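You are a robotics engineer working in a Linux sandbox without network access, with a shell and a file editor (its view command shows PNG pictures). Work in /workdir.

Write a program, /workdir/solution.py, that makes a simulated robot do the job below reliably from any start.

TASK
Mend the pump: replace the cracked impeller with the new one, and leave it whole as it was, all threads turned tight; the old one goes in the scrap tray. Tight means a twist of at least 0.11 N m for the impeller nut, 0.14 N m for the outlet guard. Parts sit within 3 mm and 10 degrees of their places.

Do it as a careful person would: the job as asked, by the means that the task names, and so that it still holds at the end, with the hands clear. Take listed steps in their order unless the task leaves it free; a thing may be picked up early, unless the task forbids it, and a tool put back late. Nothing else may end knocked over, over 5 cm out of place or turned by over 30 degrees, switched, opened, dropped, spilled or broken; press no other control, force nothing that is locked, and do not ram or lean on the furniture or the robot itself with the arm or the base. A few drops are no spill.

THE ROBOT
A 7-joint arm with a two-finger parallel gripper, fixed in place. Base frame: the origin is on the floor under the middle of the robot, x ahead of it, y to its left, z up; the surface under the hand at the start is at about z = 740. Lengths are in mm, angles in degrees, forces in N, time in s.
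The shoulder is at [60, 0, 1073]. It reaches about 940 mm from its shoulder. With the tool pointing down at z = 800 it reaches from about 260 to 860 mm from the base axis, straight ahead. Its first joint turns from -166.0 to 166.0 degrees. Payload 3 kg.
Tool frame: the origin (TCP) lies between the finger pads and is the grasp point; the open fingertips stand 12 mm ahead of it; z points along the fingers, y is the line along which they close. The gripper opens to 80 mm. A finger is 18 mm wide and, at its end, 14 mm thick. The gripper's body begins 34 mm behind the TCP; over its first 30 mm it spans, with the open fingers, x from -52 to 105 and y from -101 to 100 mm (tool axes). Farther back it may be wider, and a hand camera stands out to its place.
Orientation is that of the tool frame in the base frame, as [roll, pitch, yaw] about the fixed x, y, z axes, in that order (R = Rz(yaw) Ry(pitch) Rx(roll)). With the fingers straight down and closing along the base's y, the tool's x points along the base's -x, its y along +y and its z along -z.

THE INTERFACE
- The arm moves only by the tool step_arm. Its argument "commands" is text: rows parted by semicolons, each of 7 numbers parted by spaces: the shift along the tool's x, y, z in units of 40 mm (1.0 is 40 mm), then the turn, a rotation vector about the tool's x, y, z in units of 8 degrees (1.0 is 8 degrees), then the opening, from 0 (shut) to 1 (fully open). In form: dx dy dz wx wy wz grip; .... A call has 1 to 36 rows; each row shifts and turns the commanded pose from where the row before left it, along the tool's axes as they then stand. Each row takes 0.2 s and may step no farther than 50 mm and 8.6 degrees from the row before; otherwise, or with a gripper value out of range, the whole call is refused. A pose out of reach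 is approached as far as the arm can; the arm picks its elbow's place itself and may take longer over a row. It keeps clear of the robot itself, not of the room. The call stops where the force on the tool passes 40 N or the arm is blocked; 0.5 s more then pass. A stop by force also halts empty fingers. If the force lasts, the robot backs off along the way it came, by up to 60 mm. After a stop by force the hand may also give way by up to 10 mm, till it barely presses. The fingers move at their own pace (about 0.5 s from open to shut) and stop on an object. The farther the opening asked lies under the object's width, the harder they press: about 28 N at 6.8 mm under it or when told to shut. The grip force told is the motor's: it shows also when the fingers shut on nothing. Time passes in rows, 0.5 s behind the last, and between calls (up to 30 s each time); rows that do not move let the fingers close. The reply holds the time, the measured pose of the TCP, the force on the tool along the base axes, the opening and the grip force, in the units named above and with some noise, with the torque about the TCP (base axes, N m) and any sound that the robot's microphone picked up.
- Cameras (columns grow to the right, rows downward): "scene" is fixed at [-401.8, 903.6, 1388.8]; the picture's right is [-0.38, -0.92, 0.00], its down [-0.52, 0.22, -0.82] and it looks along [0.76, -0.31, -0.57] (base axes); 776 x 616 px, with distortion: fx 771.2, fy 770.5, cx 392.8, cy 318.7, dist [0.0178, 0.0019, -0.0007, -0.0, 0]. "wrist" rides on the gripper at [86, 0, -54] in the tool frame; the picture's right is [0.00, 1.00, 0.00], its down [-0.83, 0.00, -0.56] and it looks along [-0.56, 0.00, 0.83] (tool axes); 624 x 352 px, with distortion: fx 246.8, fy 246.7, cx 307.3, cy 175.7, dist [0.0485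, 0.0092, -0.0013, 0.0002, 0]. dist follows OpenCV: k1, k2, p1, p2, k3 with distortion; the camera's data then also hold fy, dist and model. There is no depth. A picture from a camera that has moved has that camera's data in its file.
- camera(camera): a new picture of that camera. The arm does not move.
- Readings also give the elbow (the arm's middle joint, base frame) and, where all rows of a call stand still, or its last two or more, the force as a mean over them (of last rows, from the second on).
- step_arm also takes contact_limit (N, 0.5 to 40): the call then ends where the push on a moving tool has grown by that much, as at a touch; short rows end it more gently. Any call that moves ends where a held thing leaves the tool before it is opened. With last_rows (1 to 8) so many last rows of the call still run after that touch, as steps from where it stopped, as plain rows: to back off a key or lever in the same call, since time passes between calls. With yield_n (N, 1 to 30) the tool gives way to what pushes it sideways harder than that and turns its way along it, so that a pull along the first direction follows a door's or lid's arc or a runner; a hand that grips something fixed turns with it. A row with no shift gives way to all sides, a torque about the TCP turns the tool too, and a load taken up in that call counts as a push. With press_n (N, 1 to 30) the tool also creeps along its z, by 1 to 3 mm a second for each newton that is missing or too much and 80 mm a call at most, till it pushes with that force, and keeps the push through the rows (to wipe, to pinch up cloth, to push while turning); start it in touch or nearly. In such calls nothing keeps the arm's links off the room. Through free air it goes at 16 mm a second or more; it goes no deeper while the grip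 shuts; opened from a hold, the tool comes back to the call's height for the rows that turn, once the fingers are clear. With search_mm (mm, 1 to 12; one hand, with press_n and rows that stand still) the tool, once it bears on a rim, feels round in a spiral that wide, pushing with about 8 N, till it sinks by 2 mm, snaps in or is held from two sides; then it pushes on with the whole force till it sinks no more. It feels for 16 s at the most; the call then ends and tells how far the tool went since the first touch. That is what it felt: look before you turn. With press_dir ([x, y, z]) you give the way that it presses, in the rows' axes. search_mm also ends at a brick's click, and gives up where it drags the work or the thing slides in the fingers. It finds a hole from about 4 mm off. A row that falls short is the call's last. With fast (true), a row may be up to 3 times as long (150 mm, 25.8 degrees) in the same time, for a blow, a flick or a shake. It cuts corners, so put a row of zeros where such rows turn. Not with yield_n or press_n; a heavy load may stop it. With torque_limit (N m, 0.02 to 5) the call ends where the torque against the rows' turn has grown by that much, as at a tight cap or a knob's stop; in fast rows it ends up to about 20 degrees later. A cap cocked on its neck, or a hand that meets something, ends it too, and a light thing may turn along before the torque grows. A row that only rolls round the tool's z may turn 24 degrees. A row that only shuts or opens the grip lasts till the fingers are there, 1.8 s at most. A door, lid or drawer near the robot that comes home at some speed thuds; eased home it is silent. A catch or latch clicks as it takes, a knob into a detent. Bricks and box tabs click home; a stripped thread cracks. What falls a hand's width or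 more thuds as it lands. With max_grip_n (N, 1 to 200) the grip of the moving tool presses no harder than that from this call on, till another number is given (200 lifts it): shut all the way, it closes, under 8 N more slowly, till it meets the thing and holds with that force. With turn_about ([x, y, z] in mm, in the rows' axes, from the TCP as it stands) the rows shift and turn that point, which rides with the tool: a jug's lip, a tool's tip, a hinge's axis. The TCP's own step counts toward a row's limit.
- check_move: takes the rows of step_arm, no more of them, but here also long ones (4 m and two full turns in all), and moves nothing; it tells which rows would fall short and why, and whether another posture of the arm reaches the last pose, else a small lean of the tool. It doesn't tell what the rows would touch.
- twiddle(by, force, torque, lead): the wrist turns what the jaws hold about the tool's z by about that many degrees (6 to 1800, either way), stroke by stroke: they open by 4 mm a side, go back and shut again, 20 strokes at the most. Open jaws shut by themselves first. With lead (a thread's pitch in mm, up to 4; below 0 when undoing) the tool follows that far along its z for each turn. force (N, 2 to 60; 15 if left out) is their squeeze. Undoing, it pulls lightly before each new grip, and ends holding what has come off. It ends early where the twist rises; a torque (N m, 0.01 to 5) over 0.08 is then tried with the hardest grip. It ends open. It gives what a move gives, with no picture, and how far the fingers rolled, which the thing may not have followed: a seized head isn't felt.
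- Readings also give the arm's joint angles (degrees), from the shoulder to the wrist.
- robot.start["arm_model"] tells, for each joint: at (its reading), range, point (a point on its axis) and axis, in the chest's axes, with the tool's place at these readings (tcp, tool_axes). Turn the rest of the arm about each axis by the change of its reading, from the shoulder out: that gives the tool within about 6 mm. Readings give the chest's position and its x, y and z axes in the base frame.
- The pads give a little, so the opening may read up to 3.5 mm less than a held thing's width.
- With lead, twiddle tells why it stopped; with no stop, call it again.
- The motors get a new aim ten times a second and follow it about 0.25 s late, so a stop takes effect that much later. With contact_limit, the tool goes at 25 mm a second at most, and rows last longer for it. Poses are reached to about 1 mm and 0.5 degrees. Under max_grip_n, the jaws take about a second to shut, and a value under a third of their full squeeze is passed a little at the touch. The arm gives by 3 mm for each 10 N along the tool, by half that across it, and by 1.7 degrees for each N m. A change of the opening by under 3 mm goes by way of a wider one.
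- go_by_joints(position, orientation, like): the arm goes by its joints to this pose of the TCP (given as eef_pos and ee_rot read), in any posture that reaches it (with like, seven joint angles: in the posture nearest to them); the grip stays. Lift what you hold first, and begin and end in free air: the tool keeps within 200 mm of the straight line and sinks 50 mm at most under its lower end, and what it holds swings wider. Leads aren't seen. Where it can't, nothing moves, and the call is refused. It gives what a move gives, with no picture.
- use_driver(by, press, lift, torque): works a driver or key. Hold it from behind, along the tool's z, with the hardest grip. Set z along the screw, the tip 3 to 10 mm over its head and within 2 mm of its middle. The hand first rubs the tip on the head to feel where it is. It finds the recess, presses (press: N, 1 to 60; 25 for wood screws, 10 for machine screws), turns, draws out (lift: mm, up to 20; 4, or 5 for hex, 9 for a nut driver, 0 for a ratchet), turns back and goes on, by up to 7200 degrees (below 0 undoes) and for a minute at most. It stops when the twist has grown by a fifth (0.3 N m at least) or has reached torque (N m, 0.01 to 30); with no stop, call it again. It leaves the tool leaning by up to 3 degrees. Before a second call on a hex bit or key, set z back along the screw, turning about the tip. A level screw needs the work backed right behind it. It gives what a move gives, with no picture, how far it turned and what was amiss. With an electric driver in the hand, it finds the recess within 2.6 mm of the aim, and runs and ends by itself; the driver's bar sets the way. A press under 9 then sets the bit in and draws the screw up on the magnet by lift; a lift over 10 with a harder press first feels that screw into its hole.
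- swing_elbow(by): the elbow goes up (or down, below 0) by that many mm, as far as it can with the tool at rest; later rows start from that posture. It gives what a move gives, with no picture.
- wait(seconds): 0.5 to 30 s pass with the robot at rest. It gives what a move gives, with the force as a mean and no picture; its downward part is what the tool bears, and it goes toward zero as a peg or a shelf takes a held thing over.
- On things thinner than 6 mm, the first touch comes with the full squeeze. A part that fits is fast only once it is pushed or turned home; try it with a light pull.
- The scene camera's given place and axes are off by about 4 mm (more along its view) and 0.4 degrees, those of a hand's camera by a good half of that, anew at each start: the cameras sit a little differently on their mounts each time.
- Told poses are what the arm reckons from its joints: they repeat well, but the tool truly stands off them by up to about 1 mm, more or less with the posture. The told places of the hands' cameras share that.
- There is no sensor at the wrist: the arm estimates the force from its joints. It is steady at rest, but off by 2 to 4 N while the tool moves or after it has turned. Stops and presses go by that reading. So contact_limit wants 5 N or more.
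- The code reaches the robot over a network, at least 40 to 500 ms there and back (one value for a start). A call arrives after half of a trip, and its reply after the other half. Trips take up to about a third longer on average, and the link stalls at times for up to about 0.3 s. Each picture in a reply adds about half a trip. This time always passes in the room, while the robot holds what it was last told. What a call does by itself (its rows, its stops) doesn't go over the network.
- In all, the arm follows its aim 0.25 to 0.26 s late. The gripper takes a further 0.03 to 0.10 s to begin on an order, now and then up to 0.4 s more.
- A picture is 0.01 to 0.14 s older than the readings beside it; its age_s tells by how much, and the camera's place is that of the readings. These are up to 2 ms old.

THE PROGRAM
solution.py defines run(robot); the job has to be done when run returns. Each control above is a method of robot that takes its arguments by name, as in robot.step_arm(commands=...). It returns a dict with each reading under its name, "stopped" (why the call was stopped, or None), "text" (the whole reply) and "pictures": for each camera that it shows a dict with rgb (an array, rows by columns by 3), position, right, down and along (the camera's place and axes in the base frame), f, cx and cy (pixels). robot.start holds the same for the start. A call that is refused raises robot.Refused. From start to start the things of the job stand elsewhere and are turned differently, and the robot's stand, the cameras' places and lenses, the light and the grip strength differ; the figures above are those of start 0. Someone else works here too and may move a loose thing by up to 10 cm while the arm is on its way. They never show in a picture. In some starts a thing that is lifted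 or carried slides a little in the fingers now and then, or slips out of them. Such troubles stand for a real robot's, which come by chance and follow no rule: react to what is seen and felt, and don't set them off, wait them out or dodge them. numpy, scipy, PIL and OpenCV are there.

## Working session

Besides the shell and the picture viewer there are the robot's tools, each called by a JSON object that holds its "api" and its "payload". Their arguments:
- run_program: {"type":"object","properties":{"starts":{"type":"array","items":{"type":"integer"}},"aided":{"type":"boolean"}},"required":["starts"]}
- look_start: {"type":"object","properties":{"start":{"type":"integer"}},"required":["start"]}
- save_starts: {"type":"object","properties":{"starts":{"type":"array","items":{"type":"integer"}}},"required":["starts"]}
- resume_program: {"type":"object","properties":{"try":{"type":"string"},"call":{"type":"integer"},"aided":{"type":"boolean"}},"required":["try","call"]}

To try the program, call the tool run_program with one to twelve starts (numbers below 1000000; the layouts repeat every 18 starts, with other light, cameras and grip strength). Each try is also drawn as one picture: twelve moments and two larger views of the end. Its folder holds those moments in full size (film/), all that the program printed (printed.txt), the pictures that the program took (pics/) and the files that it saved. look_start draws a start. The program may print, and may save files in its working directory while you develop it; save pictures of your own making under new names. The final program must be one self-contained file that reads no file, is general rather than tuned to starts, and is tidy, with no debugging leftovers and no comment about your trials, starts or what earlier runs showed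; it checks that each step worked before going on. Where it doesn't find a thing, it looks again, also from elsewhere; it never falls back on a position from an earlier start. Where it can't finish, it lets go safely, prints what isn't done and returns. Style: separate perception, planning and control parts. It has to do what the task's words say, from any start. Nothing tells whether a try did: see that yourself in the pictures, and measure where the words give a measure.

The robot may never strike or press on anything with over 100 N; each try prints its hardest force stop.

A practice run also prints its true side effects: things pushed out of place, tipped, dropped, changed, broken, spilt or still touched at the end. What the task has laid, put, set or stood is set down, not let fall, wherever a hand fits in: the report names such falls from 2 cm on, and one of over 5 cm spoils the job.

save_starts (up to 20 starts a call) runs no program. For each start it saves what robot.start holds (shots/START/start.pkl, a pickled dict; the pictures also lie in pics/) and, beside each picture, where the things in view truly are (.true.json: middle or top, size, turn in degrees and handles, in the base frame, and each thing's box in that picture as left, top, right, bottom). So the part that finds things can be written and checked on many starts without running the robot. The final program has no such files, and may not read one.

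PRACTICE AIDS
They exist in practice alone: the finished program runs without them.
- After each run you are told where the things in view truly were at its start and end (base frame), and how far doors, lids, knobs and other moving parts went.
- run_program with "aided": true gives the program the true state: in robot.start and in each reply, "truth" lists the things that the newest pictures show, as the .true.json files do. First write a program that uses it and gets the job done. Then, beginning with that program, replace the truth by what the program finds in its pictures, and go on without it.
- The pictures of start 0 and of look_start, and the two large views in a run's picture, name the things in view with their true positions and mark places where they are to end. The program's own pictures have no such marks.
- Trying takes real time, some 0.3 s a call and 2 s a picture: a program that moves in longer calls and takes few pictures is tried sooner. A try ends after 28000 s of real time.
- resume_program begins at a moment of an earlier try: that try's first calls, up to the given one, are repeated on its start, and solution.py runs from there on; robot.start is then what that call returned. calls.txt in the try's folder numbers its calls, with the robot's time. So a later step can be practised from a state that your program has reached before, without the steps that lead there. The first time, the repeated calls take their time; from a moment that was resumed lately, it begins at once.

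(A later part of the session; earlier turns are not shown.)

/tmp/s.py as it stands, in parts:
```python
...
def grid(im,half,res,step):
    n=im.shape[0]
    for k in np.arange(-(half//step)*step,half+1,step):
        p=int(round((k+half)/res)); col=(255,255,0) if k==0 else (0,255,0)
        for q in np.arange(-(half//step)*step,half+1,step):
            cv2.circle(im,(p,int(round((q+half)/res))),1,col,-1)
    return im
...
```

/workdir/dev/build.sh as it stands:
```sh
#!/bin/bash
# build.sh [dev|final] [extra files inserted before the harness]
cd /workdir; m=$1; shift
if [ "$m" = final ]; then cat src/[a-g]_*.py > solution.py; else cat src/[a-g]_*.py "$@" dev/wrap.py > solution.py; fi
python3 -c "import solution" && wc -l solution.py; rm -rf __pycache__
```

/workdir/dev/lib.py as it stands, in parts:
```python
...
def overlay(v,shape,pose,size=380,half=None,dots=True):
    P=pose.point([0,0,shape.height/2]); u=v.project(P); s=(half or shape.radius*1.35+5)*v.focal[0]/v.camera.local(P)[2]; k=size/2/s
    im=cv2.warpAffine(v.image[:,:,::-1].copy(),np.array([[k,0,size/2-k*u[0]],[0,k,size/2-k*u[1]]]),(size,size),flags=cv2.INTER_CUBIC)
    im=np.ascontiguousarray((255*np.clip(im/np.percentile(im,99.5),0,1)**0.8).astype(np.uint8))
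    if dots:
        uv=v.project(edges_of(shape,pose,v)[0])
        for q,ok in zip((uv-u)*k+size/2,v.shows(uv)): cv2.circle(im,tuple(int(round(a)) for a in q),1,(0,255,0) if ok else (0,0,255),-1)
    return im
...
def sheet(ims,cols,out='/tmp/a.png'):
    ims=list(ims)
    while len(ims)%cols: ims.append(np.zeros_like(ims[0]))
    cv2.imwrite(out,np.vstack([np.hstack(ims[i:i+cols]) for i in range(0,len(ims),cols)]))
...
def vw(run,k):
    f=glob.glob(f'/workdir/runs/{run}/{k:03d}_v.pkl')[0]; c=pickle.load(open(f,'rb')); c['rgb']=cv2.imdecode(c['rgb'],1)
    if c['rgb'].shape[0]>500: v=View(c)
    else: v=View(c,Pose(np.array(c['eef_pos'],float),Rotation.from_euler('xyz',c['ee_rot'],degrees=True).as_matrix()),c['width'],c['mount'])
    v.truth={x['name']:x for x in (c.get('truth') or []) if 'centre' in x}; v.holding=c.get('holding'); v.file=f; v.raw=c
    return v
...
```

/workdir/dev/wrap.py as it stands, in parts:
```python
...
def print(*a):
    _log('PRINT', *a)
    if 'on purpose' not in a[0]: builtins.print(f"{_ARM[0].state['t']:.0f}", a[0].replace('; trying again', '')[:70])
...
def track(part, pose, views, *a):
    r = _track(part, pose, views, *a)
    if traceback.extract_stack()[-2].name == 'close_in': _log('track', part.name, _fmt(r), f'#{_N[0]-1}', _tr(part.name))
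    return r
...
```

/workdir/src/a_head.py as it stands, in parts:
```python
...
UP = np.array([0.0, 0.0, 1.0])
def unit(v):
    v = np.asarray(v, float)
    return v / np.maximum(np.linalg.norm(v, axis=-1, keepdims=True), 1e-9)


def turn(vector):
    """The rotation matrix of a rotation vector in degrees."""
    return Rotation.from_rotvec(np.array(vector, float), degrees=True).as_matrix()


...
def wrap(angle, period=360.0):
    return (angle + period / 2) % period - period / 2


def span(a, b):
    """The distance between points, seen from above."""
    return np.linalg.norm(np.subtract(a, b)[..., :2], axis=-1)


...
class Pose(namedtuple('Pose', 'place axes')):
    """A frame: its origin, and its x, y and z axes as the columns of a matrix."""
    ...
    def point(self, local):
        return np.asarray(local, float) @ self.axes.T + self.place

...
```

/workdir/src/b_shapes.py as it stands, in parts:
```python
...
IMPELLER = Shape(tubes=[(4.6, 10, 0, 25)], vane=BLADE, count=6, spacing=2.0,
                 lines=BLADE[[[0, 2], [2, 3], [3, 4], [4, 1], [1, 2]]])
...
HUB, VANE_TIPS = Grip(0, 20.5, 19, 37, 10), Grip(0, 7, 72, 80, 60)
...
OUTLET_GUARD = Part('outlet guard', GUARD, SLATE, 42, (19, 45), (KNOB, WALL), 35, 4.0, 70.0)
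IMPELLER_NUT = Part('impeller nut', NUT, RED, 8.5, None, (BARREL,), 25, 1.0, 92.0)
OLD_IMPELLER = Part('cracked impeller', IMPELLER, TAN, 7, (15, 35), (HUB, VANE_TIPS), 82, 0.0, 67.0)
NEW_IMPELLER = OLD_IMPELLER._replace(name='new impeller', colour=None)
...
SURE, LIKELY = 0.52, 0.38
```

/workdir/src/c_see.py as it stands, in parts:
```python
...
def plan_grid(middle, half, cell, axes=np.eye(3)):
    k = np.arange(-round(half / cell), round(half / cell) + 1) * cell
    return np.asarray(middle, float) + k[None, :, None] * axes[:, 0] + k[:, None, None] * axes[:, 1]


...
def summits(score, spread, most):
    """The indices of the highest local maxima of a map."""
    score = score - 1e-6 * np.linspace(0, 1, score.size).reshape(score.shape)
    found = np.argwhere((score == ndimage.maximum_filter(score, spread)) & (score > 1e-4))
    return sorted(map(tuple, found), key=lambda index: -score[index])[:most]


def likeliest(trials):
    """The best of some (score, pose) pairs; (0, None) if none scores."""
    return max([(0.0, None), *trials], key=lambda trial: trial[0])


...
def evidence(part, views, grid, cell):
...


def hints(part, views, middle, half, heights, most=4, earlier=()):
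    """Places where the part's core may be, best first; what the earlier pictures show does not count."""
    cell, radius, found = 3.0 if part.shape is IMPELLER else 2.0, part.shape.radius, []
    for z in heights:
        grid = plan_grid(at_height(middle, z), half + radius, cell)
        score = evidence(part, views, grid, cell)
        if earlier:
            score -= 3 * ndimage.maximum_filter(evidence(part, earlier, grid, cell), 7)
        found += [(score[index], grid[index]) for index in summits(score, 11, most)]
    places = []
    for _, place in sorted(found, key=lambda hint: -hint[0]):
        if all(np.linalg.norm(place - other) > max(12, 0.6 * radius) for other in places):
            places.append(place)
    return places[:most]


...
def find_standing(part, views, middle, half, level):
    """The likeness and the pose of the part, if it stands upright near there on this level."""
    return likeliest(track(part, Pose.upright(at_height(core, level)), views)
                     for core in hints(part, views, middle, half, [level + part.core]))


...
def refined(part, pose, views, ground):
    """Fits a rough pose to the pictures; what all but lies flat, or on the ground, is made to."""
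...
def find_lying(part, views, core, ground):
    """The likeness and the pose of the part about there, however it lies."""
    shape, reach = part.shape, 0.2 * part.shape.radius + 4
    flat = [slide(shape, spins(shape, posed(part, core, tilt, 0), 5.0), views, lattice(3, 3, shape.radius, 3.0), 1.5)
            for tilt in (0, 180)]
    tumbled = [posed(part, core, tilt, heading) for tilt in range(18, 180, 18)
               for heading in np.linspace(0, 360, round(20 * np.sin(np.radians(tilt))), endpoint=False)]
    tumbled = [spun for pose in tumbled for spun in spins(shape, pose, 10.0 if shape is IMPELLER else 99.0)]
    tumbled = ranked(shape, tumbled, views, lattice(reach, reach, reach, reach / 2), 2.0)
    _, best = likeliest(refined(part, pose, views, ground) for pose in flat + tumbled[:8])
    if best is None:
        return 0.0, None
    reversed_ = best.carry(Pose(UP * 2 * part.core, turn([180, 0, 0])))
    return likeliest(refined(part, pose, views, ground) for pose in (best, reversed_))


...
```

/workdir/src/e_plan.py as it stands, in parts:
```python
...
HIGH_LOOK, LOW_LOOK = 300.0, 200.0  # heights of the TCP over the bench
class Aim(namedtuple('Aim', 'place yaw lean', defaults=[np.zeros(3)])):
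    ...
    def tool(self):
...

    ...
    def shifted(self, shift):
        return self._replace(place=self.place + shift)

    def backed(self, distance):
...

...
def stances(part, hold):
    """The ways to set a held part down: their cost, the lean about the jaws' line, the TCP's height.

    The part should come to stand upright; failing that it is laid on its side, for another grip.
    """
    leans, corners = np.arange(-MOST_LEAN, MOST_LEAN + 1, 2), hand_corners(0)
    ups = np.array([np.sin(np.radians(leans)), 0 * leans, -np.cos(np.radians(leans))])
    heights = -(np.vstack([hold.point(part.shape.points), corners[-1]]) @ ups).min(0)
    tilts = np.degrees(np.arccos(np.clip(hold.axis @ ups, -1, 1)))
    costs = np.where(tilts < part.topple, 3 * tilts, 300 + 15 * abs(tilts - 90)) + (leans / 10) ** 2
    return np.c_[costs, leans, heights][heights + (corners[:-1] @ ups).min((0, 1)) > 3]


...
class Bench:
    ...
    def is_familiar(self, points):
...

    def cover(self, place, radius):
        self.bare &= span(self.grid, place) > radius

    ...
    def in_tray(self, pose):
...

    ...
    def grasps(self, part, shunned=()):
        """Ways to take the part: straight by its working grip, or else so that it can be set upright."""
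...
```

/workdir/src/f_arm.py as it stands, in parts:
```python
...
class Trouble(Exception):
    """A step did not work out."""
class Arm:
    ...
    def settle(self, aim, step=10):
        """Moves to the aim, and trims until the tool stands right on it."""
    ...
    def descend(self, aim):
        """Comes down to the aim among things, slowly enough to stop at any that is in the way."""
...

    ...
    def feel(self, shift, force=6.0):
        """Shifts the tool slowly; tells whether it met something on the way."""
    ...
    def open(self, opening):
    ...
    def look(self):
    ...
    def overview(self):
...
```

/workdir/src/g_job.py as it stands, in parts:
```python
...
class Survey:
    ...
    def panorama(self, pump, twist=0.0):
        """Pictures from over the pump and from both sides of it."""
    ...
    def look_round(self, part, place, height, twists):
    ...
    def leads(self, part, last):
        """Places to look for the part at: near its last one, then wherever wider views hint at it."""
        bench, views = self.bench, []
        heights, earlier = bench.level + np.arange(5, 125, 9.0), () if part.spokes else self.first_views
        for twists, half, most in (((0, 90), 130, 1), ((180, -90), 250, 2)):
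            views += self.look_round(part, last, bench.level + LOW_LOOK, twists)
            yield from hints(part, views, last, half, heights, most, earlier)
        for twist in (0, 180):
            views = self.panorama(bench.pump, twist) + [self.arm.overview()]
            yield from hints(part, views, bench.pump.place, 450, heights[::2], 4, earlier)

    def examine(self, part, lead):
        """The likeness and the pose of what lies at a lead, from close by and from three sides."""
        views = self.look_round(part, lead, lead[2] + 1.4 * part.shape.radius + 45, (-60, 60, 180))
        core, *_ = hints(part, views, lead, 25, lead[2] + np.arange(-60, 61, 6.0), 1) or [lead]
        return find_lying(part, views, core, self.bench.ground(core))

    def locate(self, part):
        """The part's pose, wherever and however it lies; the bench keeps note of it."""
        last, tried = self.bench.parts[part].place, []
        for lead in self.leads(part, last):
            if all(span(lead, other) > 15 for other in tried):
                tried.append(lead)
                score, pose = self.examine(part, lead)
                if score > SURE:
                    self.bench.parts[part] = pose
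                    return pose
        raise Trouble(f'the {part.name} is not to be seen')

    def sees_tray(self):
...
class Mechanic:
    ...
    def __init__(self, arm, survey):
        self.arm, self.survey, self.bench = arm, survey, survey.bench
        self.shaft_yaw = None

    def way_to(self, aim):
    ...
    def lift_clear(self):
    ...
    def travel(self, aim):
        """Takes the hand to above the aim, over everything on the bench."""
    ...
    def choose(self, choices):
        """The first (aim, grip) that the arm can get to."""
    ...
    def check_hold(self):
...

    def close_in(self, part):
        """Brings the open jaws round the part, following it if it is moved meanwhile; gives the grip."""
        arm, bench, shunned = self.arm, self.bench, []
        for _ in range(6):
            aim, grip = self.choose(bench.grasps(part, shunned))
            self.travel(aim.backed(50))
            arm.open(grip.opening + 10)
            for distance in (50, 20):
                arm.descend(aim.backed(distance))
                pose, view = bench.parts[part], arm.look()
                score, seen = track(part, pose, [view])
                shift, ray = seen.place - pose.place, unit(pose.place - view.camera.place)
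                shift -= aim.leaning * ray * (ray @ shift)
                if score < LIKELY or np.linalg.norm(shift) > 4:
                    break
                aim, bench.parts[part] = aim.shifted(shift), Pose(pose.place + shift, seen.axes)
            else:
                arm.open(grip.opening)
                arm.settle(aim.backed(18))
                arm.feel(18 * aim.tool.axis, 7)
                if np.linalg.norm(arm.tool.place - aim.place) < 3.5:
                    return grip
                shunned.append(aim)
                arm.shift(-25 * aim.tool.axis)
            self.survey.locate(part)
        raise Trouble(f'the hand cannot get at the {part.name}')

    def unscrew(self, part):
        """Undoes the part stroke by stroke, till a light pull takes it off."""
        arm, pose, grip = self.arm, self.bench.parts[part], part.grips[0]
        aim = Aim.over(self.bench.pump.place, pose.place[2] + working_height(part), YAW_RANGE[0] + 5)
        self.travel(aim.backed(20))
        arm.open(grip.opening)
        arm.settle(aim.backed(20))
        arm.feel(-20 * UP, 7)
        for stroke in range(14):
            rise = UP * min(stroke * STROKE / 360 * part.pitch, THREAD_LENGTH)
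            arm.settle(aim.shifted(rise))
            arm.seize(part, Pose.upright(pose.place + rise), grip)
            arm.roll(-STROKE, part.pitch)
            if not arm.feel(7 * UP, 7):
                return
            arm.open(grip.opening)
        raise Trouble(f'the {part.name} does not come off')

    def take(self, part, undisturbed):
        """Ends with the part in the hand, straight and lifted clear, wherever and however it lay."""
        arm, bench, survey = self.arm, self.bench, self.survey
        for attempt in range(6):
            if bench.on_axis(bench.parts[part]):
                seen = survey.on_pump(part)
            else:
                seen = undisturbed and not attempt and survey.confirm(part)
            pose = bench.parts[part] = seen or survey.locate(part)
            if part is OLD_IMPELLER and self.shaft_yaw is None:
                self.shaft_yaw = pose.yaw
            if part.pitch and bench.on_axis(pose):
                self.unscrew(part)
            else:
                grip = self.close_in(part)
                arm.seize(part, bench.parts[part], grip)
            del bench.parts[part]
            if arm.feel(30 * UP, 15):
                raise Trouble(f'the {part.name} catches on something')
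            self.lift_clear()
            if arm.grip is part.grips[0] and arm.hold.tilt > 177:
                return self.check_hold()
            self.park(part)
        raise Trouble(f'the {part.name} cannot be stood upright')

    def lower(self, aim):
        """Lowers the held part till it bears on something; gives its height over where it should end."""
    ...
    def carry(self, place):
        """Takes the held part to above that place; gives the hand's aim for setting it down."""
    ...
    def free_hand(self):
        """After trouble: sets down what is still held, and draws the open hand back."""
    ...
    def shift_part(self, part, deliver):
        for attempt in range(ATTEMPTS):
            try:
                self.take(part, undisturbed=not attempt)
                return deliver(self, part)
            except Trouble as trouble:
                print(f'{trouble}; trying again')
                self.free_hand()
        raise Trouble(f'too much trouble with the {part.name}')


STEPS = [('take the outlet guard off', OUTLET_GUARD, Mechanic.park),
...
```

View /tmp/a.png

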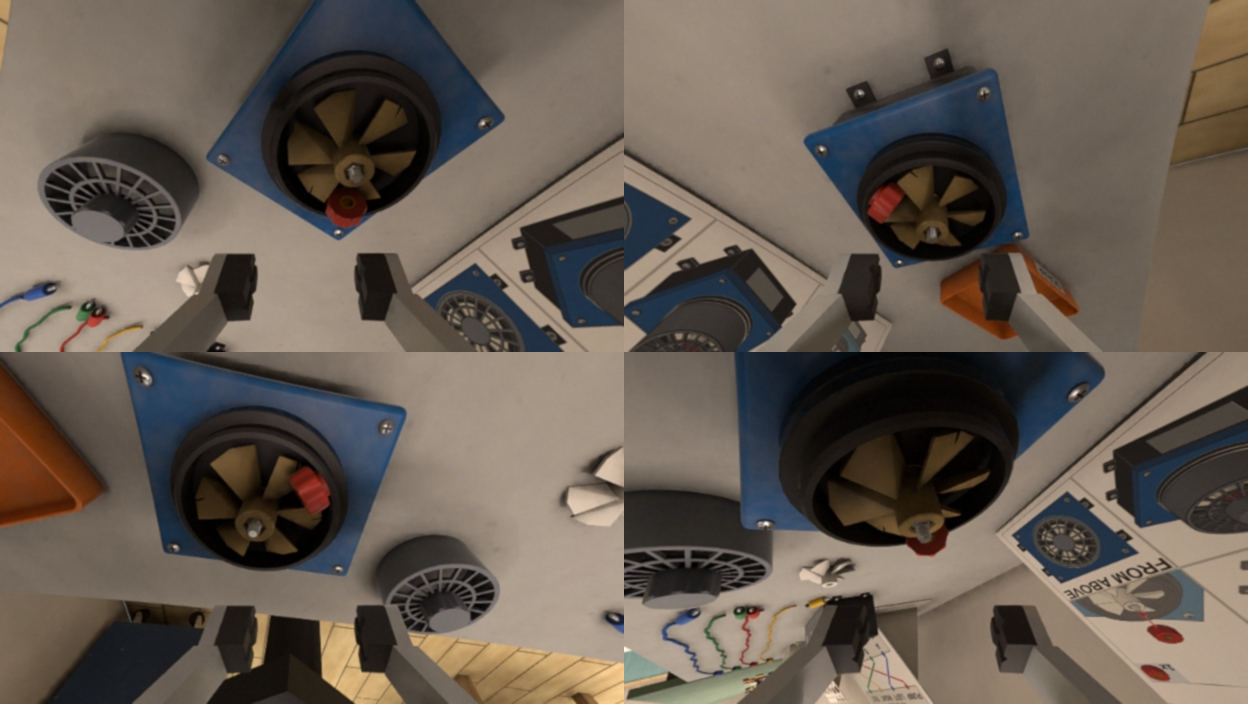

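```bash
cd /workdir; cp -r src /tmp/src_033; python3 - <<'E'
import re
def sub(f,a,b,n=1):
    s=open('src/'+f).read(); assert s.count(a)>=1,(f,a); open('src/'+f,'w').write(s.replace(a,b) if n==0 else s.replace(a,b,n))
# perception: reversal about the bulk's middle, and a pose that nothing known bears ranks lower
sub('c_see.py','''    _, best = likeliest(refined(part, pose, views, ground) for pose in flat + tumbled[:8])
    if best is None:
        return 0.0, None
    reversed_ = best.carry(Pose(UP * 2 * part.core, turn([180, 0, 0])))
    return likeliest(refined(part, pose, views, ground) for pose in (best, reversed_))
''','''
    def merit(trial):
        return trial[0] - 0.1 * (trial[1].point(shape.points)[:, 2].min() > ground + 1)

    _, best = max((refined(part, pose, views, ground) for pose in flat + tumbled[:8]), key=merit)
    reversals = [best.carry(Pose(UP * z, turn([180, 0, 0]))) for z in (part.core, 2 * part.core)]
    return max((refined(part, pose, views, ground) for pose in [best, *reversals]), key=merit)
''')
sub('e_plan.py','''    The part should come to stand upright; failing that it is laid on its side, for another grip.
''','''    The part should come to stand upright; failing that it is laid on its side, for another grip.
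    An impeller does not stay on its side, and the cracked one may lie as it likes.
''')
sub('e_plan.py','''    costs = np.where(tilts < part.topple, 3 * tilts, 300 + 15 * abs(tilts - 90)) + (leans / 10) ** 2
''','''    costs = np.where(tilts < part.topple, 3 * tilts, 600 + tilts if part.shape is IMPELLER else 300 + 15 * abs(tilts - 90))
    costs = costs * (part is not OLD_IMPELLER) + (leans / 10) ** 2
''')
sub('b_shapes.py',"(HUB, VANE_TIPS), 82,","(HUB, VANE_TIPS), 79,")
sub('g_job.py','''        bench, views = self.bench, []
        heights, earlier = bench.level + np.arange(5, 125, 9.0), () if part.spokes else self.first_views
        for twists, half, most in (((0, 90), 130, 1), ((180, -90), 250, 2)):
            views += self.look_round(part, last, bench.level + LOW_LOOK, twists)
            yield from hints(part, views, last, half, heights, most, earlier)
        for twist in (0, 180):
            views = self.panorama(bench.pump, twist) + [self.arm.overview()]
            yield from hints(part, views, bench.pump.place, 450, heights[::2], 4, earlier)
''','''        bench, views = self.bench, []
        heights, earlier = bench.level + np.arange(5, 125, 9.0), () if part.spokes else self.first_views
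        for twists, half, most in (((0, 90), 130, 1), ((180, -90), 250, 2)):
            views += self.look_round(part, last, bench.level + LOW_LOOK, twists)
            yield from bench.plausible(part, hints(part, views, last, half, heights, earlier))[:most]
        for twist in (0, 180):
            views = self.panorama(bench.pump, twist) + [self.arm.overview()]
            yield from bench.plausible(part, hints(part, views, bench.pump.place, 450, heights[::2], earlier))[:4]
''')
sub('c_see.py','''def hints(part, views, middle, half, heights, most=4, earlier=()):
    """Places where the part's core may be, best first; what the earlier pictures show does not count."""''',
'''def hints(part, views, middle, half, heights, earlier=()):
    """Scored places where the part's core may be, best first; what earlier pictures show does not count."""''')
sub('c_see.py','''summits(score, 11, most)]
    places = []
    for _, place in sorted(found, key=lambda hint: -hint[0]):
        if all(np.linalg.norm(place - other) > max(12, 0.6 * radius) for other in places):
            places.append(place)
    return places[:most]
''','''summits(score, 11, 6)]
    kept = []
    for score, place in sorted(found, key=lambda hint: -hint[0]):
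        if all(np.linalg.norm(place - other) > max(12, 0.6 * radius) for _, other in kept):
            kept.append((score, place))
    return kept
''')
sub('c_see.py',"for core in hints(part, views, middle, half, [level + part.core]))","for _, core in hints(part, views, middle, half, [level + part.core])[:4])")
sub('g_job.py','''        core, *_ = hints(part, views, lead, 25, lead[2] + np.arange(-60, 61, 6.0), 1) or [lead]
''','''        (_, core), *_ = hints(part, views, lead, 25, lead[2] + np.arange(-60, 61, 6.0)) or [(0, lead)]
''')
sub('e_plan.py','''    def cover(self, place, radius):''','''    def plausible(self, part, leads):
        """The scored leads' places, best first; those on strange things or on another part count less."""
        others = [pose.place for other, pose in self.parts.items() if other is not part and other.shape is part.shape]

        def merit(lead):
            score, place = lead
            return score * (1 + self.is_familiar(place[None])[0]) * all(span(place, other) > 30 for other in others)

        return [place for _, place in sorted(leads, key=merit, reverse=True)]

    def cover(self, place, radius):''')
sub('g_job.py','''                tried.append(lead)
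                score, pose = self.examine(part, lead)
                if score > SURE:
                    self.bench.parts[part] = pose
                    return pose
''','''                tried.append(lead)
                with contextlib.suppress(Trouble):
                    score, pose = self.examine(part, lead)
                    if score > SURE:
                        self.bench.parts[part] = pose
                        return pose
''')
s=open('src/g_job.py').read()
a=s.index('    def close_in(self, part):'); b=s.index('    def unscrew(self, part):')
s=s[:a]+'''    def steer(self, part, aim):
        """The aim, set right by a look at the part; None if the part is not seen where it was."""
        pose, view = self.bench.parts[part], self.arm.look()
        score, seen = track(part, pose, [view])
        shift, ray = seen.place - pose.place, unit(pose.place - view.camera.place)
        shift -= aim.leaning * ray * (ray @ shift)
        if score < LIKELY or np.linalg.norm(shift) > 4:
            return None
        self.bench.parts[part] = Pose(pose.place + shift, seen.axes)
        return aim.shifted(shift)

    def close_in(self, part):
        """Brings the open jaws round the part, following it if it is moved meanwhile; gives the grip."""
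        arm, bench, unmoved = self.arm, self.bench, False
        for _ in range(6):
            aim, grip = self.choose(bench.grasps(part, self.tried))
            self.tried.append(aim)
            self.travel(aim.backed(50))
            arm.open(grip.opening + 10)
            for distance in (50, 20):
                arm.descend(aim.backed(distance))
                aim = self.steer(part, aim) or unmoved and aim
                if not aim:
                    break
            else:
                arm.open(grip.opening)
                arm.settle(aim.backed(18))
                arm.feel(18 * aim.tool.axis, 7)
                if np.linalg.norm(arm.tool.place - aim.place) < 3.5:
                    return grip
                arm.shift(-25 * aim.tool.axis)
            unmoved = span(bench.parts[part].place, self.survey.locate(part).place) < 4
        raise Trouble(f'the hand cannot get at the {part.name}')

'''+s[b:]
open('src/g_job.py','w').write(s)
sub('g_job.py',"        self.shaft_yaw = None\n","        self.shaft_yaw, self.tried = None, []\n")
sub('g_job.py','''            self.lift_clear()
            if arm.grip is part.grips[0] and arm.hold.tilt > 177:
                return self.check_hold()
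''','''            self.lift_clear()
            self.tried = []
            if part is OLD_IMPELLER:
                return None
            if arm.grip is part.grips[0] and arm.hold.tilt > 177:
                return self.check_hold()
''')
sub('g_job.py','''                self.free_hand()
        raise Trouble(f'too much''','''                self.free_hand()
            if part is OLD_IMPELLER and len(self.tried) > 3 and self.bench.in_tray(self.bench.parts[part]):
                return None
        raise Trouble(f'too much''')
sub('../dev/wrap.py',"== 'close_in'","== 'steer'")
E
cat > /tmp/t1.py <<'E'
exec(open('/workdir/dev/lib.py').read())
def t(run,ks,part,core):
    vs=[vw(run,k) for k in ks]; (_,c),*_=hints(part,vs,np.array(core,float),25,core[2]+np.arange(-60,61,6.0))
    s,p=find_lying(part,vs,c,740.2); T=vs[-1].truth[part.name]; print(run,ks,round(s,2),p.point(UP*part.shape.height/2),round(p.tilt),p.axis,'TRUE',T['centre'],T['tilt'])
t('033_start3',(95,96,97),NEW_IMPELLER,[535,634,763])
for k in (31,37,43,56,69,106): t('033_start1',(k-2,k-1,k),OUTLET_GUARD,[500,552,790])
t('033_start2',(100,101,102),NEW_IMPELLER,[445,553,825])
E
python3 /tmp/t1.py
```

```text
033_start3 (95, 96, 97) 0.67 [535.47 634.13 752.7 ] 180 [ 0.  0. -1.] TRUE [534.0, 634.0, 752.0] 180
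033_start1 (29, 30, 31) 0.72 [488.68 556.96 790.04] 90 [-0.93  0.36 -0.  ] TRUE [488.0, 558.0, 790.0] 90
033_start1 (35, 36, 37) 0.73 [488.79 556.83 789.99] 90 [-0.94  0.35 -0.  ] TRUE [488.0, 558.0, 790.0] 90
033_start1 (41, 42, 43) 0.72 [488.75 556.88 789.97] 90 [-0.94  0.35 -0.  ] TRUE [488.0, 558.0, 790.0] 90
033_start1 (54, 55, 56) 0.69 [489.74 553.43 790.07] 90 [-0.95  0.32  0.  ] TRUE [489.0, 554.0, 790.0] 90
033_start1 (67, 68, 69) 0.68 [491.41 554.12 790.06] 90 [-0.95  0.32  0.  ] TRUE [491.0, 555.0, 790.0] 90
033_start1 (104, 105, 106) 0.66 [492.76 554.07 790.05] 90 [-0.95  0.31  0.  ] TRUE [492.0, 555.0, 790.0] 90
033_start2 (100, 101, 102) 0.37 [382.98 573.5  810.06] 57 [-0.84  0.01  0.54] TRUE [445.0, 553.0, 830.0] 19
```

```bash
cd /workdir; cat > /tmp/t1.py <<'E'
exec(open('/workdir/dev/lib.py').read())
part=NEW_IMPELLER
vs=[vw('033_start2',k) for k in (100,101,102)]
for s,c in hints(part,vs,np.array([445,553,825.]),25,825+np.arange(-60,61,6.0))[:5]: print(round(s,2),c)
s,p=find_lying(part,vs,np.array([447,551,826.]),740.2); print(s,p.place,p.tilt)
print([round(float(evidence(part,vs,plan_grid([447,551,z],90,3.0),3.0)[27:34,27:34].max()),2) for z in (815,821,827,833)])
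print([round(float(evidence(part,vs,plan_grid([447,551,z],61,3.0),3.0)[17:24,17:24].max()),2) for z in (815,821,827,833)])
sheet([overlay(v,IMPELLER,p,half=90) for v in vs],3)
E
python3 /tmp/t1.py
```

```text
0.47 [385. 574. 813.]
0.41 [433. 610. 825.]
0.39 [388. 568. 789.]
0.37 [412. 610. 831.]
0.36 [385. 532. 789.]
0.7113898777175887 [447.95 549.22 817.52] 18.35099270748777
[0.28, 0.34, 0.37, 0.29]
[0.28, 0.34, 0.37, 0.29]
```

View /tmp/a.png

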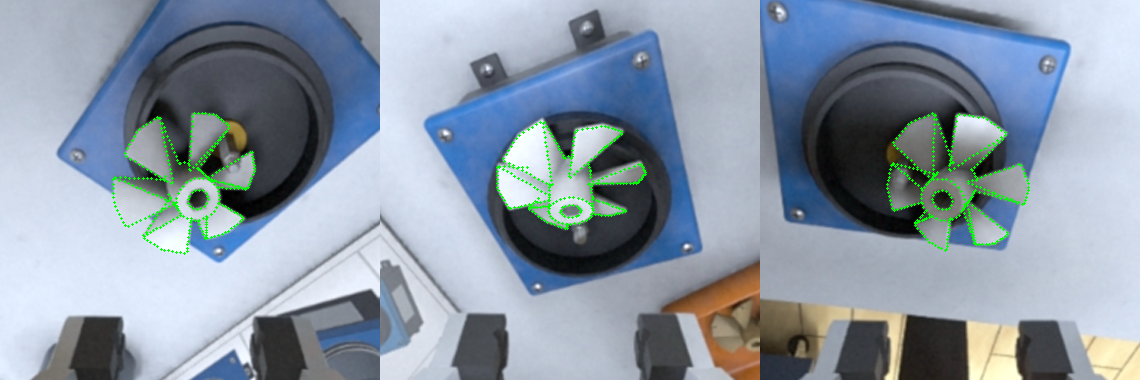

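```bash
cd /workdir; cat > dev/ed.py <<'E'
def sub(f,a,b,n=1):
    s=open('/workdir/src/'+f).read(); assert s.count(a)>=1,(f,a); open('/workdir/src/'+f,'w').write(s.replace(a,b) if n==0 else s.replace(a,b,n))
def between(f,a,b,new):
    s=open('/workdir/src/'+f).read(); i=s.index(a); j=s.index(b,i); open('/workdir/src/'+f,'w').write(s[:i]+new+s[j:])
E
python3 - <<'E'
exec(open('/workdir/dev/ed.py').read())
sub('c_see.py','''        found += [(score[index], grid[index]) for index in summits(score, 11, 6)]''','''        score *= abs(grid - middle)[..., :2].max(-1) <= half
        found += [(score[index], grid[index]) for index in summits(score, 11, 6)]''')
sub('g_job.py',"hints(part, views, lead, 25,","hints(part, views, lead, 35,")
E
cat dev/test_pump.py dev/test_hint.py; cat > /tmp/t1.py <<'E'
exec(open('/workdir/dev/lib.py').read())
def t(run,ks,part,core):
    vs=[vw(run,k) for k in ks]; (_,c),*_=hints(part,vs,np.array(core,float),35,core[2]+np.arange(-60,61,6.0))
    s,p=find_lying(part,vs,c,740.2); T=vs[-1].truth[part.name]; print(run,ks,round(s,2),p.point(UP*part.shape.height/2),round(p.tilt),p.axis,'TRUE',T['centre'],T['tilt'])
t('033_start3',(95,96,97),NEW_IMPELLER,[535,634,763])
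for k in (31,106): t('033_start1',(k-2,k-1,k),OUTLET_GUARD,[500,552,790])
t('033_start2',(100,101,102),NEW_IMPELLER,[445,553,825])
E
python3 /tmp/t1.py; time python3 dev/test_pump.py | tail -3
```

```text
import sys; sys.path.insert(0,'/workdir/dev')
from lib import *
o=[]
for s in sorted(glob.glob('/workdir/shots/*/start.pkl'),key=lambda f:int(f.split('/')[-2])):
    d=pickle.load(open(s,'rb')); v=View(d['pictures']['scene']); tj=json.load(open(glob.glob(os.path.dirname(s)+'/pics/*scene*.true.json')[0]))
    tj=tj if isinstance(tj,list) else next(x for x in tj.values() if isinstance(x,list))
    g=[x for x in tj if x['name']=='outlet guard']; sc,p=find_pump(v,740)
    o.append((int(s.split('/')[-2]),round(float(sc),2),round(float(span(p.place[:2],g[0]['centre'][:2]))) if g and p else None))
print(o)
import sys; sys.path.insert(0,'/workdir/dev')
from lib import *
r='031_start0'; F=[vw(r,k) for k in (8,9,10)]; V=[vw(r,k) for k in (111,112,113,114)]; print([v.size for v in V],[v.tool.place for v in F]); t0=time.time()
print(hints(IMPELLER_NUT,V,np.array([290,643,740.]),450,740+np.arange(5,125,18.),4),time.time()-t0)
print(hints(IMPELLER_NUT,V,np.array([290,643,740.]),450,740+np.arange(5,125,18.),4,F),time.time()-t0)
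033_start3 (95, 96, 97) 0.67 [535.47 634.13 752.7 ] 180 [ 0.  0. -1.] TRUE [534.0, 634.0, 752.0] 180
033_start1 (29, 30, 31) 0.72 [488.68 556.96 790.04] 90 [-0.93  0.36 -0.  ] TRUE [488.0, 558.0, 790.0] 90
033_start1 (104, 105, 106) 0.66 [492.76 554.07 790.05] 90 [-0.95  0.31  0.  ] TRUE [492.0, 555.0, 790.0] 90
033_start2 (100, 101, 102) 0.71 [446.12 552.7  829.38] 18 [-0.15  0.28  0.95] TRUE [445.0, 553.0, 830.0] 19
[(0, 0.63, 4), (1, 0.64, 1), (2, 0.66, 3), (3, 0.56, 11), (4, 0.66, 13), (5, 0.67, 6), (6, 0.63, 5), (7, 0.68, 11), (8, 0.66, 6), (9, 0.6, 8), (10, 0.66, 6), (11, 0.61, 18), (12, 0.71, 4), (13, 0.7, 4), (14, 0.66, 4), (15, 0.67, 9), (16, 0.68, 7), (17, 0.68, 2), (18, 0.61, 6), (19, 0.69, 7), (20, 0.61, 8), (21, 0.69, 8), (22, 0.7, 3), (23, 0.63, 5), (24, 0.7, 3), (25, 0.7, 7), (26, 0.66, 11), (27, 0.68, 11), (28, 0.65, 6), (29, 0.63, 16), (30, 0.66, 14), (31, 0.68, 1), (32, 0.57, 9), (33, 0.61, 3), (34, 0.67, 9), (35, 0.69, 5), (40, 0.69, 4), (44, 0.67, 4)]
real	0m22.153s
user	0m21.998s
sys	0m0.228s
```

```bash
cd /workdir; dev/build.sh dev
```

```text
1534 solution.py
```

{"api": "run_program", "payload": {"starts": [29,30,31,32,33,34,35,36,37,38,39,40], "aided": true}}

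```text
start 29: the program ran to its end; ended at 800 s after 491 calls; force stops 0; side effects: none; picture: runs/034_start29/film.png
truly, at the start (base frame, mm): new impeller middle [498.0, 230.0, 752.0], turned -19.0 degrees; impeller nut middle [325.0, 467.0, 839.0], turned -45.0 degrees; outlet guard middle [325.0, 467.0, 840.0], turned -45.0 degrees; cracked impeller middle [325.0, 467.0, 819.0], turned -45.0 degrees; scrap tray top [103.0, 574.0, 744.0], turned -59.0 degrees; scrap tray middle [103.0, 574.0, 755.0], turned -59.0 degrees
truly, at the end (base frame, mm): new impeller middle [325.0, 467.0, 819.0], turned 75.0 degrees; impeller nut middle [325.0, 467.0, 839.0], turned 61.0 degrees; outlet guard middle [325.0, 467.0, 840.0], turned -20.0 degrees; cracked impeller middle [103.0, 573.0, 756.0], turned -20.0 degrees; scrap tray top [103.0, 574.0, 744.0], turned -59.0 degrees; pump unit leaflet middle [495.0, 621.0, 873.0], turned -35.0 degrees; scrap tray middle [103.0, 574.0, 755.0], turned -59.0 degrees
797 The pump is mended.

start 30: the program ran to its end; ended at 1067 s after 560 calls; force stops 0; side effects: none; picture: runs/034_start30/film.png
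truly, at the start (base frame, mm): new impeller middle [474.0, 498.0, 752.0], turned 5.0 degrees; impeller nut middle [325.0, 608.0, 839.0], turned -45.0 degrees; outlet guard middle [325.0, 608.0, 840.0], turned -45.0 degrees; cracked impeller middle [325.0, 608.0, 819.0], turned -45.0 degrees; scrap tray top [211.0, 765.0, 744.0], turned -51.0 degrees
truly, at the end (base frame, mm): new impeller middle [325.0, 608.0, 819.0], turned 14.0 degrees; impeller nut middle [325.0, 608.0, 839.0], turned 65.0 degrees; outlet guard middle [325.0, 608.0, 840.0], turned -53.0 degrees; cracked impeller middle [212.0, 765.0, 756.0], turned 1.0 degrees; scrap tray top [211.0, 765.0, 744.0], turned -51.0 degrees; scrap tray middle [211.0, 765.0, 755.0], turned -51.0 degrees; pump unit leaflet middle [523.0, 832.0, 873.0], turned -50.0 degrees
885 the outlet guard slipped out of the fingers
1063 The pump is mended.

start 31: the program ran to its end; ended at 1003 s after 573 calls; force stops 0; side effects: none; picture: runs/034_start31/film.png
truly, at the start (base frame, mm): new impeller middle [456.0, 390.0, 752.0], turned 41.0 degrees; impeller nut middle [325.0, 537.0, 839.0], turned -45.0 degrees; outlet guard middle [325.0, 537.0, 840.0], turned -45.0 degrees; cracked impeller middle [325.0, 537.0, 819.0], turned -45.0 degrees; scrap tray top [150.0, 652.0, 744.0], turned -51.0 degrees; blue plug middle [529.0, 166.0, 747.0], turned 17.0 degrees; green plug middle [561.0, 198.0, 747.0], turned 17.0 degrees; red plug middle [594.0, 231.0, 747.0], turned 17.0 degrees
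truly, at the end (base frame, mm): new impeller middle [325.0, 538.0, 819.0], turned 75.0 degrees; impeller nut middle [325.0, 537.0, 839.0], turned 55.0 degrees; outlet guard middle [325.0, 537.0, 840.0], turned -99.0 degrees; cracked impeller middle [150.0, 652.0, 756.0], turned 3.0 degrees; scrap tray top [150.0, 652.0, 744.0], turned -51.0 degrees; pump unit leaflet middle [413.0, 733.0, 873.0], turned -43.0 degrees; scrap tray middle [150.0, 652.0, 755.0], turned -51.0 degrees
119 the outlet guard slipped out of the fingers
382 the impeller nut slipped out of the fingers
999 The pump is mended.

start 32: the program ran to its end; ended at 946 s after 682 calls; force stops 0; side effects: none; picture: runs/034_start32/film.png
truly, at the start (base frame, mm): new impeller middle [481.0, 618.0, 752.0], turned -52.0 degrees; impeller nut middle [360.0, 714.0, 839.0], turned -45.0 degrees; outlet guard middle [360.0, 714.0, 840.0], turned -45.0 degrees; cracked impeller middle [360.0, 714.0, 819.0], turned -45.0 degrees; scrap tray top [175.0, 789.0, 744.0], turned -53.0 degrees
truly, at the end (base frame, mm): new impeller middle [361.0, 714.0, 819.0], turned 135.0 degrees; impeller nut middle [360.0, 714.0, 839.0], turned -146.0 degrees; outlet guard middle [360.0, 714.0, 840.0], turned -13.0 degrees; cracked impeller middle [174.0, 786.0, 756.0], turned -11.0 degrees; scrap tray top [175.0, 789.0, 744.0], turned -53.0 degrees; scrap tray middle [175.0, 789.0, 755.0], turned -53.0 degrees; pump unit leaflet middle [578.0, 932.0, 873.0], turned -59.0 degrees
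278 the impeller nut slipped out of the fingers
332 the impeller nut slipped out of the fingers
470 the new impeller slipped out of the fingers
586 the impeller nut slipped out of the fingers
944 The pump is mended.

start 33: the program ran to its end; ended at 862 s after 547 calls; force stops 0; side effects: none; picture: runs/034_start33/film.png
truly, at the start (base frame, mm): new impeller middle [414.0, 451.0, 752.0], turned -179.0 degrees; impeller nut middle [290.0, 643.0, 839.0], turned -45.0 degrees; outlet guard middle [290.0, 643.0, 840.0], turned -45.0 degrees; cracked impeller middle [290.0, 643.0, 819.0], turned -45.0 degrees; scrap tray top [80.0, 801.0, 744.0], turned -18.0 degrees; blue plug middle [493.0, 272.0, 747.0], turned 17.0 degrees; green plug middle [526.0, 304.0, 747.0], turned 17.0 degrees; red plug middle [558.0, 337.0, 747.0], turned 17.0 degrees; yellow plug middle [591.0, 369.0, 747.0], turned 17.0 degrees
truly, at the end (base frame, mm): new impeller middle [290.0, 644.0, 819.0], turned -166.0 degrees; impeller nut middle [290.0, 643.0, 839.0], turned 63.0 degrees; outlet guard middle [290.0, 643.0, 840.0], turned 20.0 degrees; cracked impeller middle [80.0, 800.0, 756.0], turned -30.0 degrees; scrap tray top [80.0, 801.0, 744.0], turned -18.0 degrees; pump unit leaflet middle [540.0, 751.0, 873.0], turned -43.0 degrees; scrap tray middle [80.0, 801.0, 755.0], turned -18.0 degrees
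693 the outlet guard slipped out of the fingers
859 The pump is mended.

start 34: the program ran to its end; ended at 858 s after 505 calls; force stops 0; side effects: none; picture: runs/034_start34/film.png
truly, at the start (base frame, mm): new impeller middle [560.0, 344.0, 752.0], turned -140.0 degrees; impeller nut middle [325.0, 537.0, 839.0], turned -45.0 degrees; outlet guard middle [325.0, 537.0, 840.0], turned -45.0 degrees; cracked impeller middle [325.0, 537.0, 819.0], turned -45.0 degrees; scrap tray top [132.0, 725.0, 744.0], turned -17.0 degrees
truly, at the end (base frame, mm): new impeller middle [325.0, 538.0, 819.0], turned -165.0 degrees; impeller nut middle [325.0, 537.0, 839.0], turned 57.0 degrees; outlet guard middle [325.0, 537.0, 840.0], turned -16.0 degrees; cracked impeller middle [132.0, 723.0, 756.0], turned -39.0 degrees; scrap tray top [132.0, 725.0, 744.0], turned -17.0 degrees; pump unit leaflet middle [536.0, 642.0, 873.0], turned -47.0 degrees; scrap tray middle [132.0, 725.0, 755.0], turned -17.0 degrees
855 The pump is mended.

start 35: the program ran to its end; ended at 799 s after 496 calls; force stops 0; side effects: none; picture: runs/034_start35/film.png
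truly, at the start (base frame, mm): new impeller middle [633.0, 529.0, 752.0], turned 158.0 degrees; impeller nut middle [360.0, 644.0, 839.0], turned -45.0 degrees; outlet guard middle [360.0, 644.0, 840.0], turned -45.0 degrees; cracked impeller middle [360.0, 644.0, 819.0], turned -45.0 degrees; scrap tray top [246.0, 827.0, 744.0], turned -25.0 degrees; blue plug middle [564.0, 272.0, 747.0], turned 17.0 degrees; green plug middle [596.0, 304.0, 747.0], turned 17.0 degrees; red plug middle [629.0, 337.0, 747.0], turned 17.0 degrees
truly, at the end (base frame, mm): new impeller middle [361.0, 644.0, 819.0], turned -46.0 degrees; impeller nut middle [360.0, 644.0, 839.0], turned 59.0 degrees; outlet guard middle [360.0, 644.0, 840.0], turned -11.0 degrees; cracked impeller middle [249.0, 825.0, 756.0], turned -52.0 degrees; scrap tray top [246.0, 827.0, 744.0], turned -25.0 degrees; scrap tray middle [246.0, 827.0, 755.0], turned -25.0 degrees; pump unit leaflet middle [541.0, 896.0, 873.0], turned -58.0 degrees
796 The pump is mended.

start 36: the program ran to its end; ended at 967 s after 553 calls; force stops 0; side effects: none; picture: runs/034_start36/film.png
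truly, at the start (base frame, mm): new impeller middle [458.0, 517.0, 752.0], turned -13.0 degrees; impeller nut middle [290.0, 644.0, 839.0], turned -45.0 degrees; outlet guard middle [290.0, 644.0, 840.0], turned -45.0 degrees; cracked impeller middle [290.0, 644.0, 819.0], turned -45.0 degrees; scrap tray top [159.0, 834.0, 744.0], turned -44.0 degrees; blue plug middle [493.0, 272.0, 747.0], turned 17.0 degrees; green plug middle [526.0, 304.0, 747.0], turned 17.0 degrees; red plug middle [558.0, 337.0, 747.0], turned 17.0 degrees
truly, at the end (base frame, mm): new impeller middle [290.0, 644.0, 819.0], turned 15.0 degrees; impeller nut middle [290.0, 644.0, 839.0], turned 60.0 degrees; outlet guard middle [290.0, 644.0, 840.0], turned -9.0 degrees; cracked impeller middle [158.0, 835.0, 756.0], turned -30.0 degrees; scrap tray top [159.0, 834.0, 744.0], turned -44.0 degrees; pump unit leaflet middle [487.0, 783.0, 873.0], turned -51.0 degrees; scrap tray middle [159.0, 834.0, 755.0], turned -44.0 degrees
452 the new impeller does not go onto the shaft
964 The pump is mended.

start 37: the program ran to its end; ended at 811 s after 479 calls; force stops 0; side effects: none; picture: runs/034_start37/film.png
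truly, at the start (base frame, mm): new impeller middle [277.0, 501.0, 752.0], turned -128.0 degrees; impeller nut middle [290.0, 644.0, 839.0], turned -45.0 degrees; outlet guard middle [290.0, 644.0, 840.0], turned -45.0 degrees; cracked impeller middle [290.0, 644.0, 819.0], turned -45.0 degrees; scrap tray top [102.0, 764.0, 744.0], turned -54.0 degrees
truly, at the end (base frame, mm): new impeller middle [290.0, 644.0, 819.0], turned -105.0 degrees; impeller nut middle [290.0, 644.0, 839.0], turned 62.0 degrees; outlet guard middle [290.0, 644.0, 840.0], turned -20.0 degrees; cracked impeller middle [103.0, 761.0, 756.0], turned -10.0 degrees; scrap tray top [102.0, 764.0, 744.0], turned -54.0 degrees; pump unit leaflet middle [473.0, 805.0, 873.0], turned -47.0 degrees; scrap tray middle [102.0, 764.0, 755.0], turned -54.0 degrees
808 The pump is mended.

start 38: the program ran to its end; ended at 798 s after 490 calls; force stops 0; side effects: none; picture: runs/034_start38/film.png
truly, at the start (base frame, mm): new impeller middle [521.0, 410.0, 752.0], turned 89.0 degrees; impeller nut middle [431.0, 573.0, 839.0], turned -45.0 degrees; outlet guard middle [431.0, 573.0, 840.0], turned -45.0 degrees; cracked impeller middle [431.0, 573.0, 819.0], turned -45.0 degrees; scrap tray top [205.0, 668.0, 744.0], turned -27.0 degrees; scrap tray middle [205.0, 668.0, 755.0], turned -27.0 degrees
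truly, at the end (base frame, mm): new impeller middle [431.0, 573.0, 819.0], turned 75.0 degrees; impeller nut middle [431.0, 573.0, 839.0], turned 63.0 degrees; outlet guard middle [431.0, 573.0, 840.0], turned -22.0 degrees; cracked impeller middle [205.0, 666.0, 756.0], turned -40.0 degrees; scrap tray top [205.0, 668.0, 744.0], turned -27.0 degrees; pump unit leaflet middle [672.0, 700.0, 873.0], turned -45.0 degrees; scrap tray middle [205.0, 668.0, 755.0], turned -27.0 degrees; yellow plug middle [732.0, 299.0, 747.0], turned 17.0 degrees; red plug middle [700.0, 266.0, 747.0], turned 17.0 degrees
796 The pump is mended.

start 39: the program ran to its end; ended at 793 s after 484 calls; force stops 0; side effects: none; picture: runs/034_start39/film.png
truly, at the start (base frame, mm): new impeller middle [586.0, 529.0, 752.0], turned -29.0 degrees; impeller nut middle [431.0, 573.0, 839.0], turned -45.0 degrees; outlet guard middle [431.0, 573.0, 840.0], turned -45.0 degrees; cracked impeller middle [431.0, 573.0, 819.0], turned -45.0 degrees; scrap tray top [239.0, 629.0, 744.0], turned -35.0 degrees; scrap tray middle [239.0, 629.0, 755.0], turned -35.0 degrees
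truly, at the end (base frame, mm): new impeller middle [432.0, 573.0, 819.0], turned -106.0 degrees; impeller nut middle [431.0, 573.0, 839.0], turned 65.0 degrees; outlet guard middle [431.0, 573.0, 840.0], turned -13.0 degrees; cracked impeller middle [240.0, 630.0, 756.0], turned -30.0 degrees; scrap tray top [239.0, 629.0, 744.0], turned -35.0 degrees; scrap tray middle [239.0, 629.0, 755.0], turned -35.0 degrees; pump unit leaflet middle [558.0, 840.0, 873.0], turned -53.0 degrees
790 The pump is mended.

start 40: the program ran to its end; ended at 842 s after 514 calls; force stops 0; side effects: none; picture: runs/034_start40/film.png
truly, at the start (base frame, mm): new impeller middle [300.0, 536.0, 752.0], turned 163.0 degrees; impeller nut middle [219.0, 643.0, 839.0], turned -45.0 degrees; outlet guard middle [219.0, 643.0, 840.0], turned -45.0 degrees; cracked impeller middle [219.0, 643.0, 819.0], turned -45.0 degrees; scrap tray top [43.0, 708.0, 744.0], turned -13.0 degrees; green plug middle [455.0, 304.0, 747.0], turned 17.0 degrees; red plug middle [488.0, 337.0, 747.0], turned 17.0 degrees; blue plug middle [422.0, 272.0, 747.0], turned 17.0 degrees; yellow plug middle [520.0, 369.0, 747.0], turned 17.0 degrees
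truly, at the end (base frame, mm): new impeller middle [219.0, 643.0, 819.0], turned 134.0 degrees; impeller nut middle [219.0, 643.0, 839.0], turned 64.0 degrees; outlet guard middle [219.0, 643.0, 840.0], turned -14.0 degrees; cracked impeller middle [42.0, 707.0, 756.0], turned -40.0 degrees; scrap tray top [43.0, 708.0, 744.0], turned -13.0 degrees; scrap tray middle [43.0, 708.0, 755.0], turned -13.0 degrees; pump unit leaflet middle [425.0, 886.0, 873.0], turned -44.0 degrees
839 The pump is mended.
```

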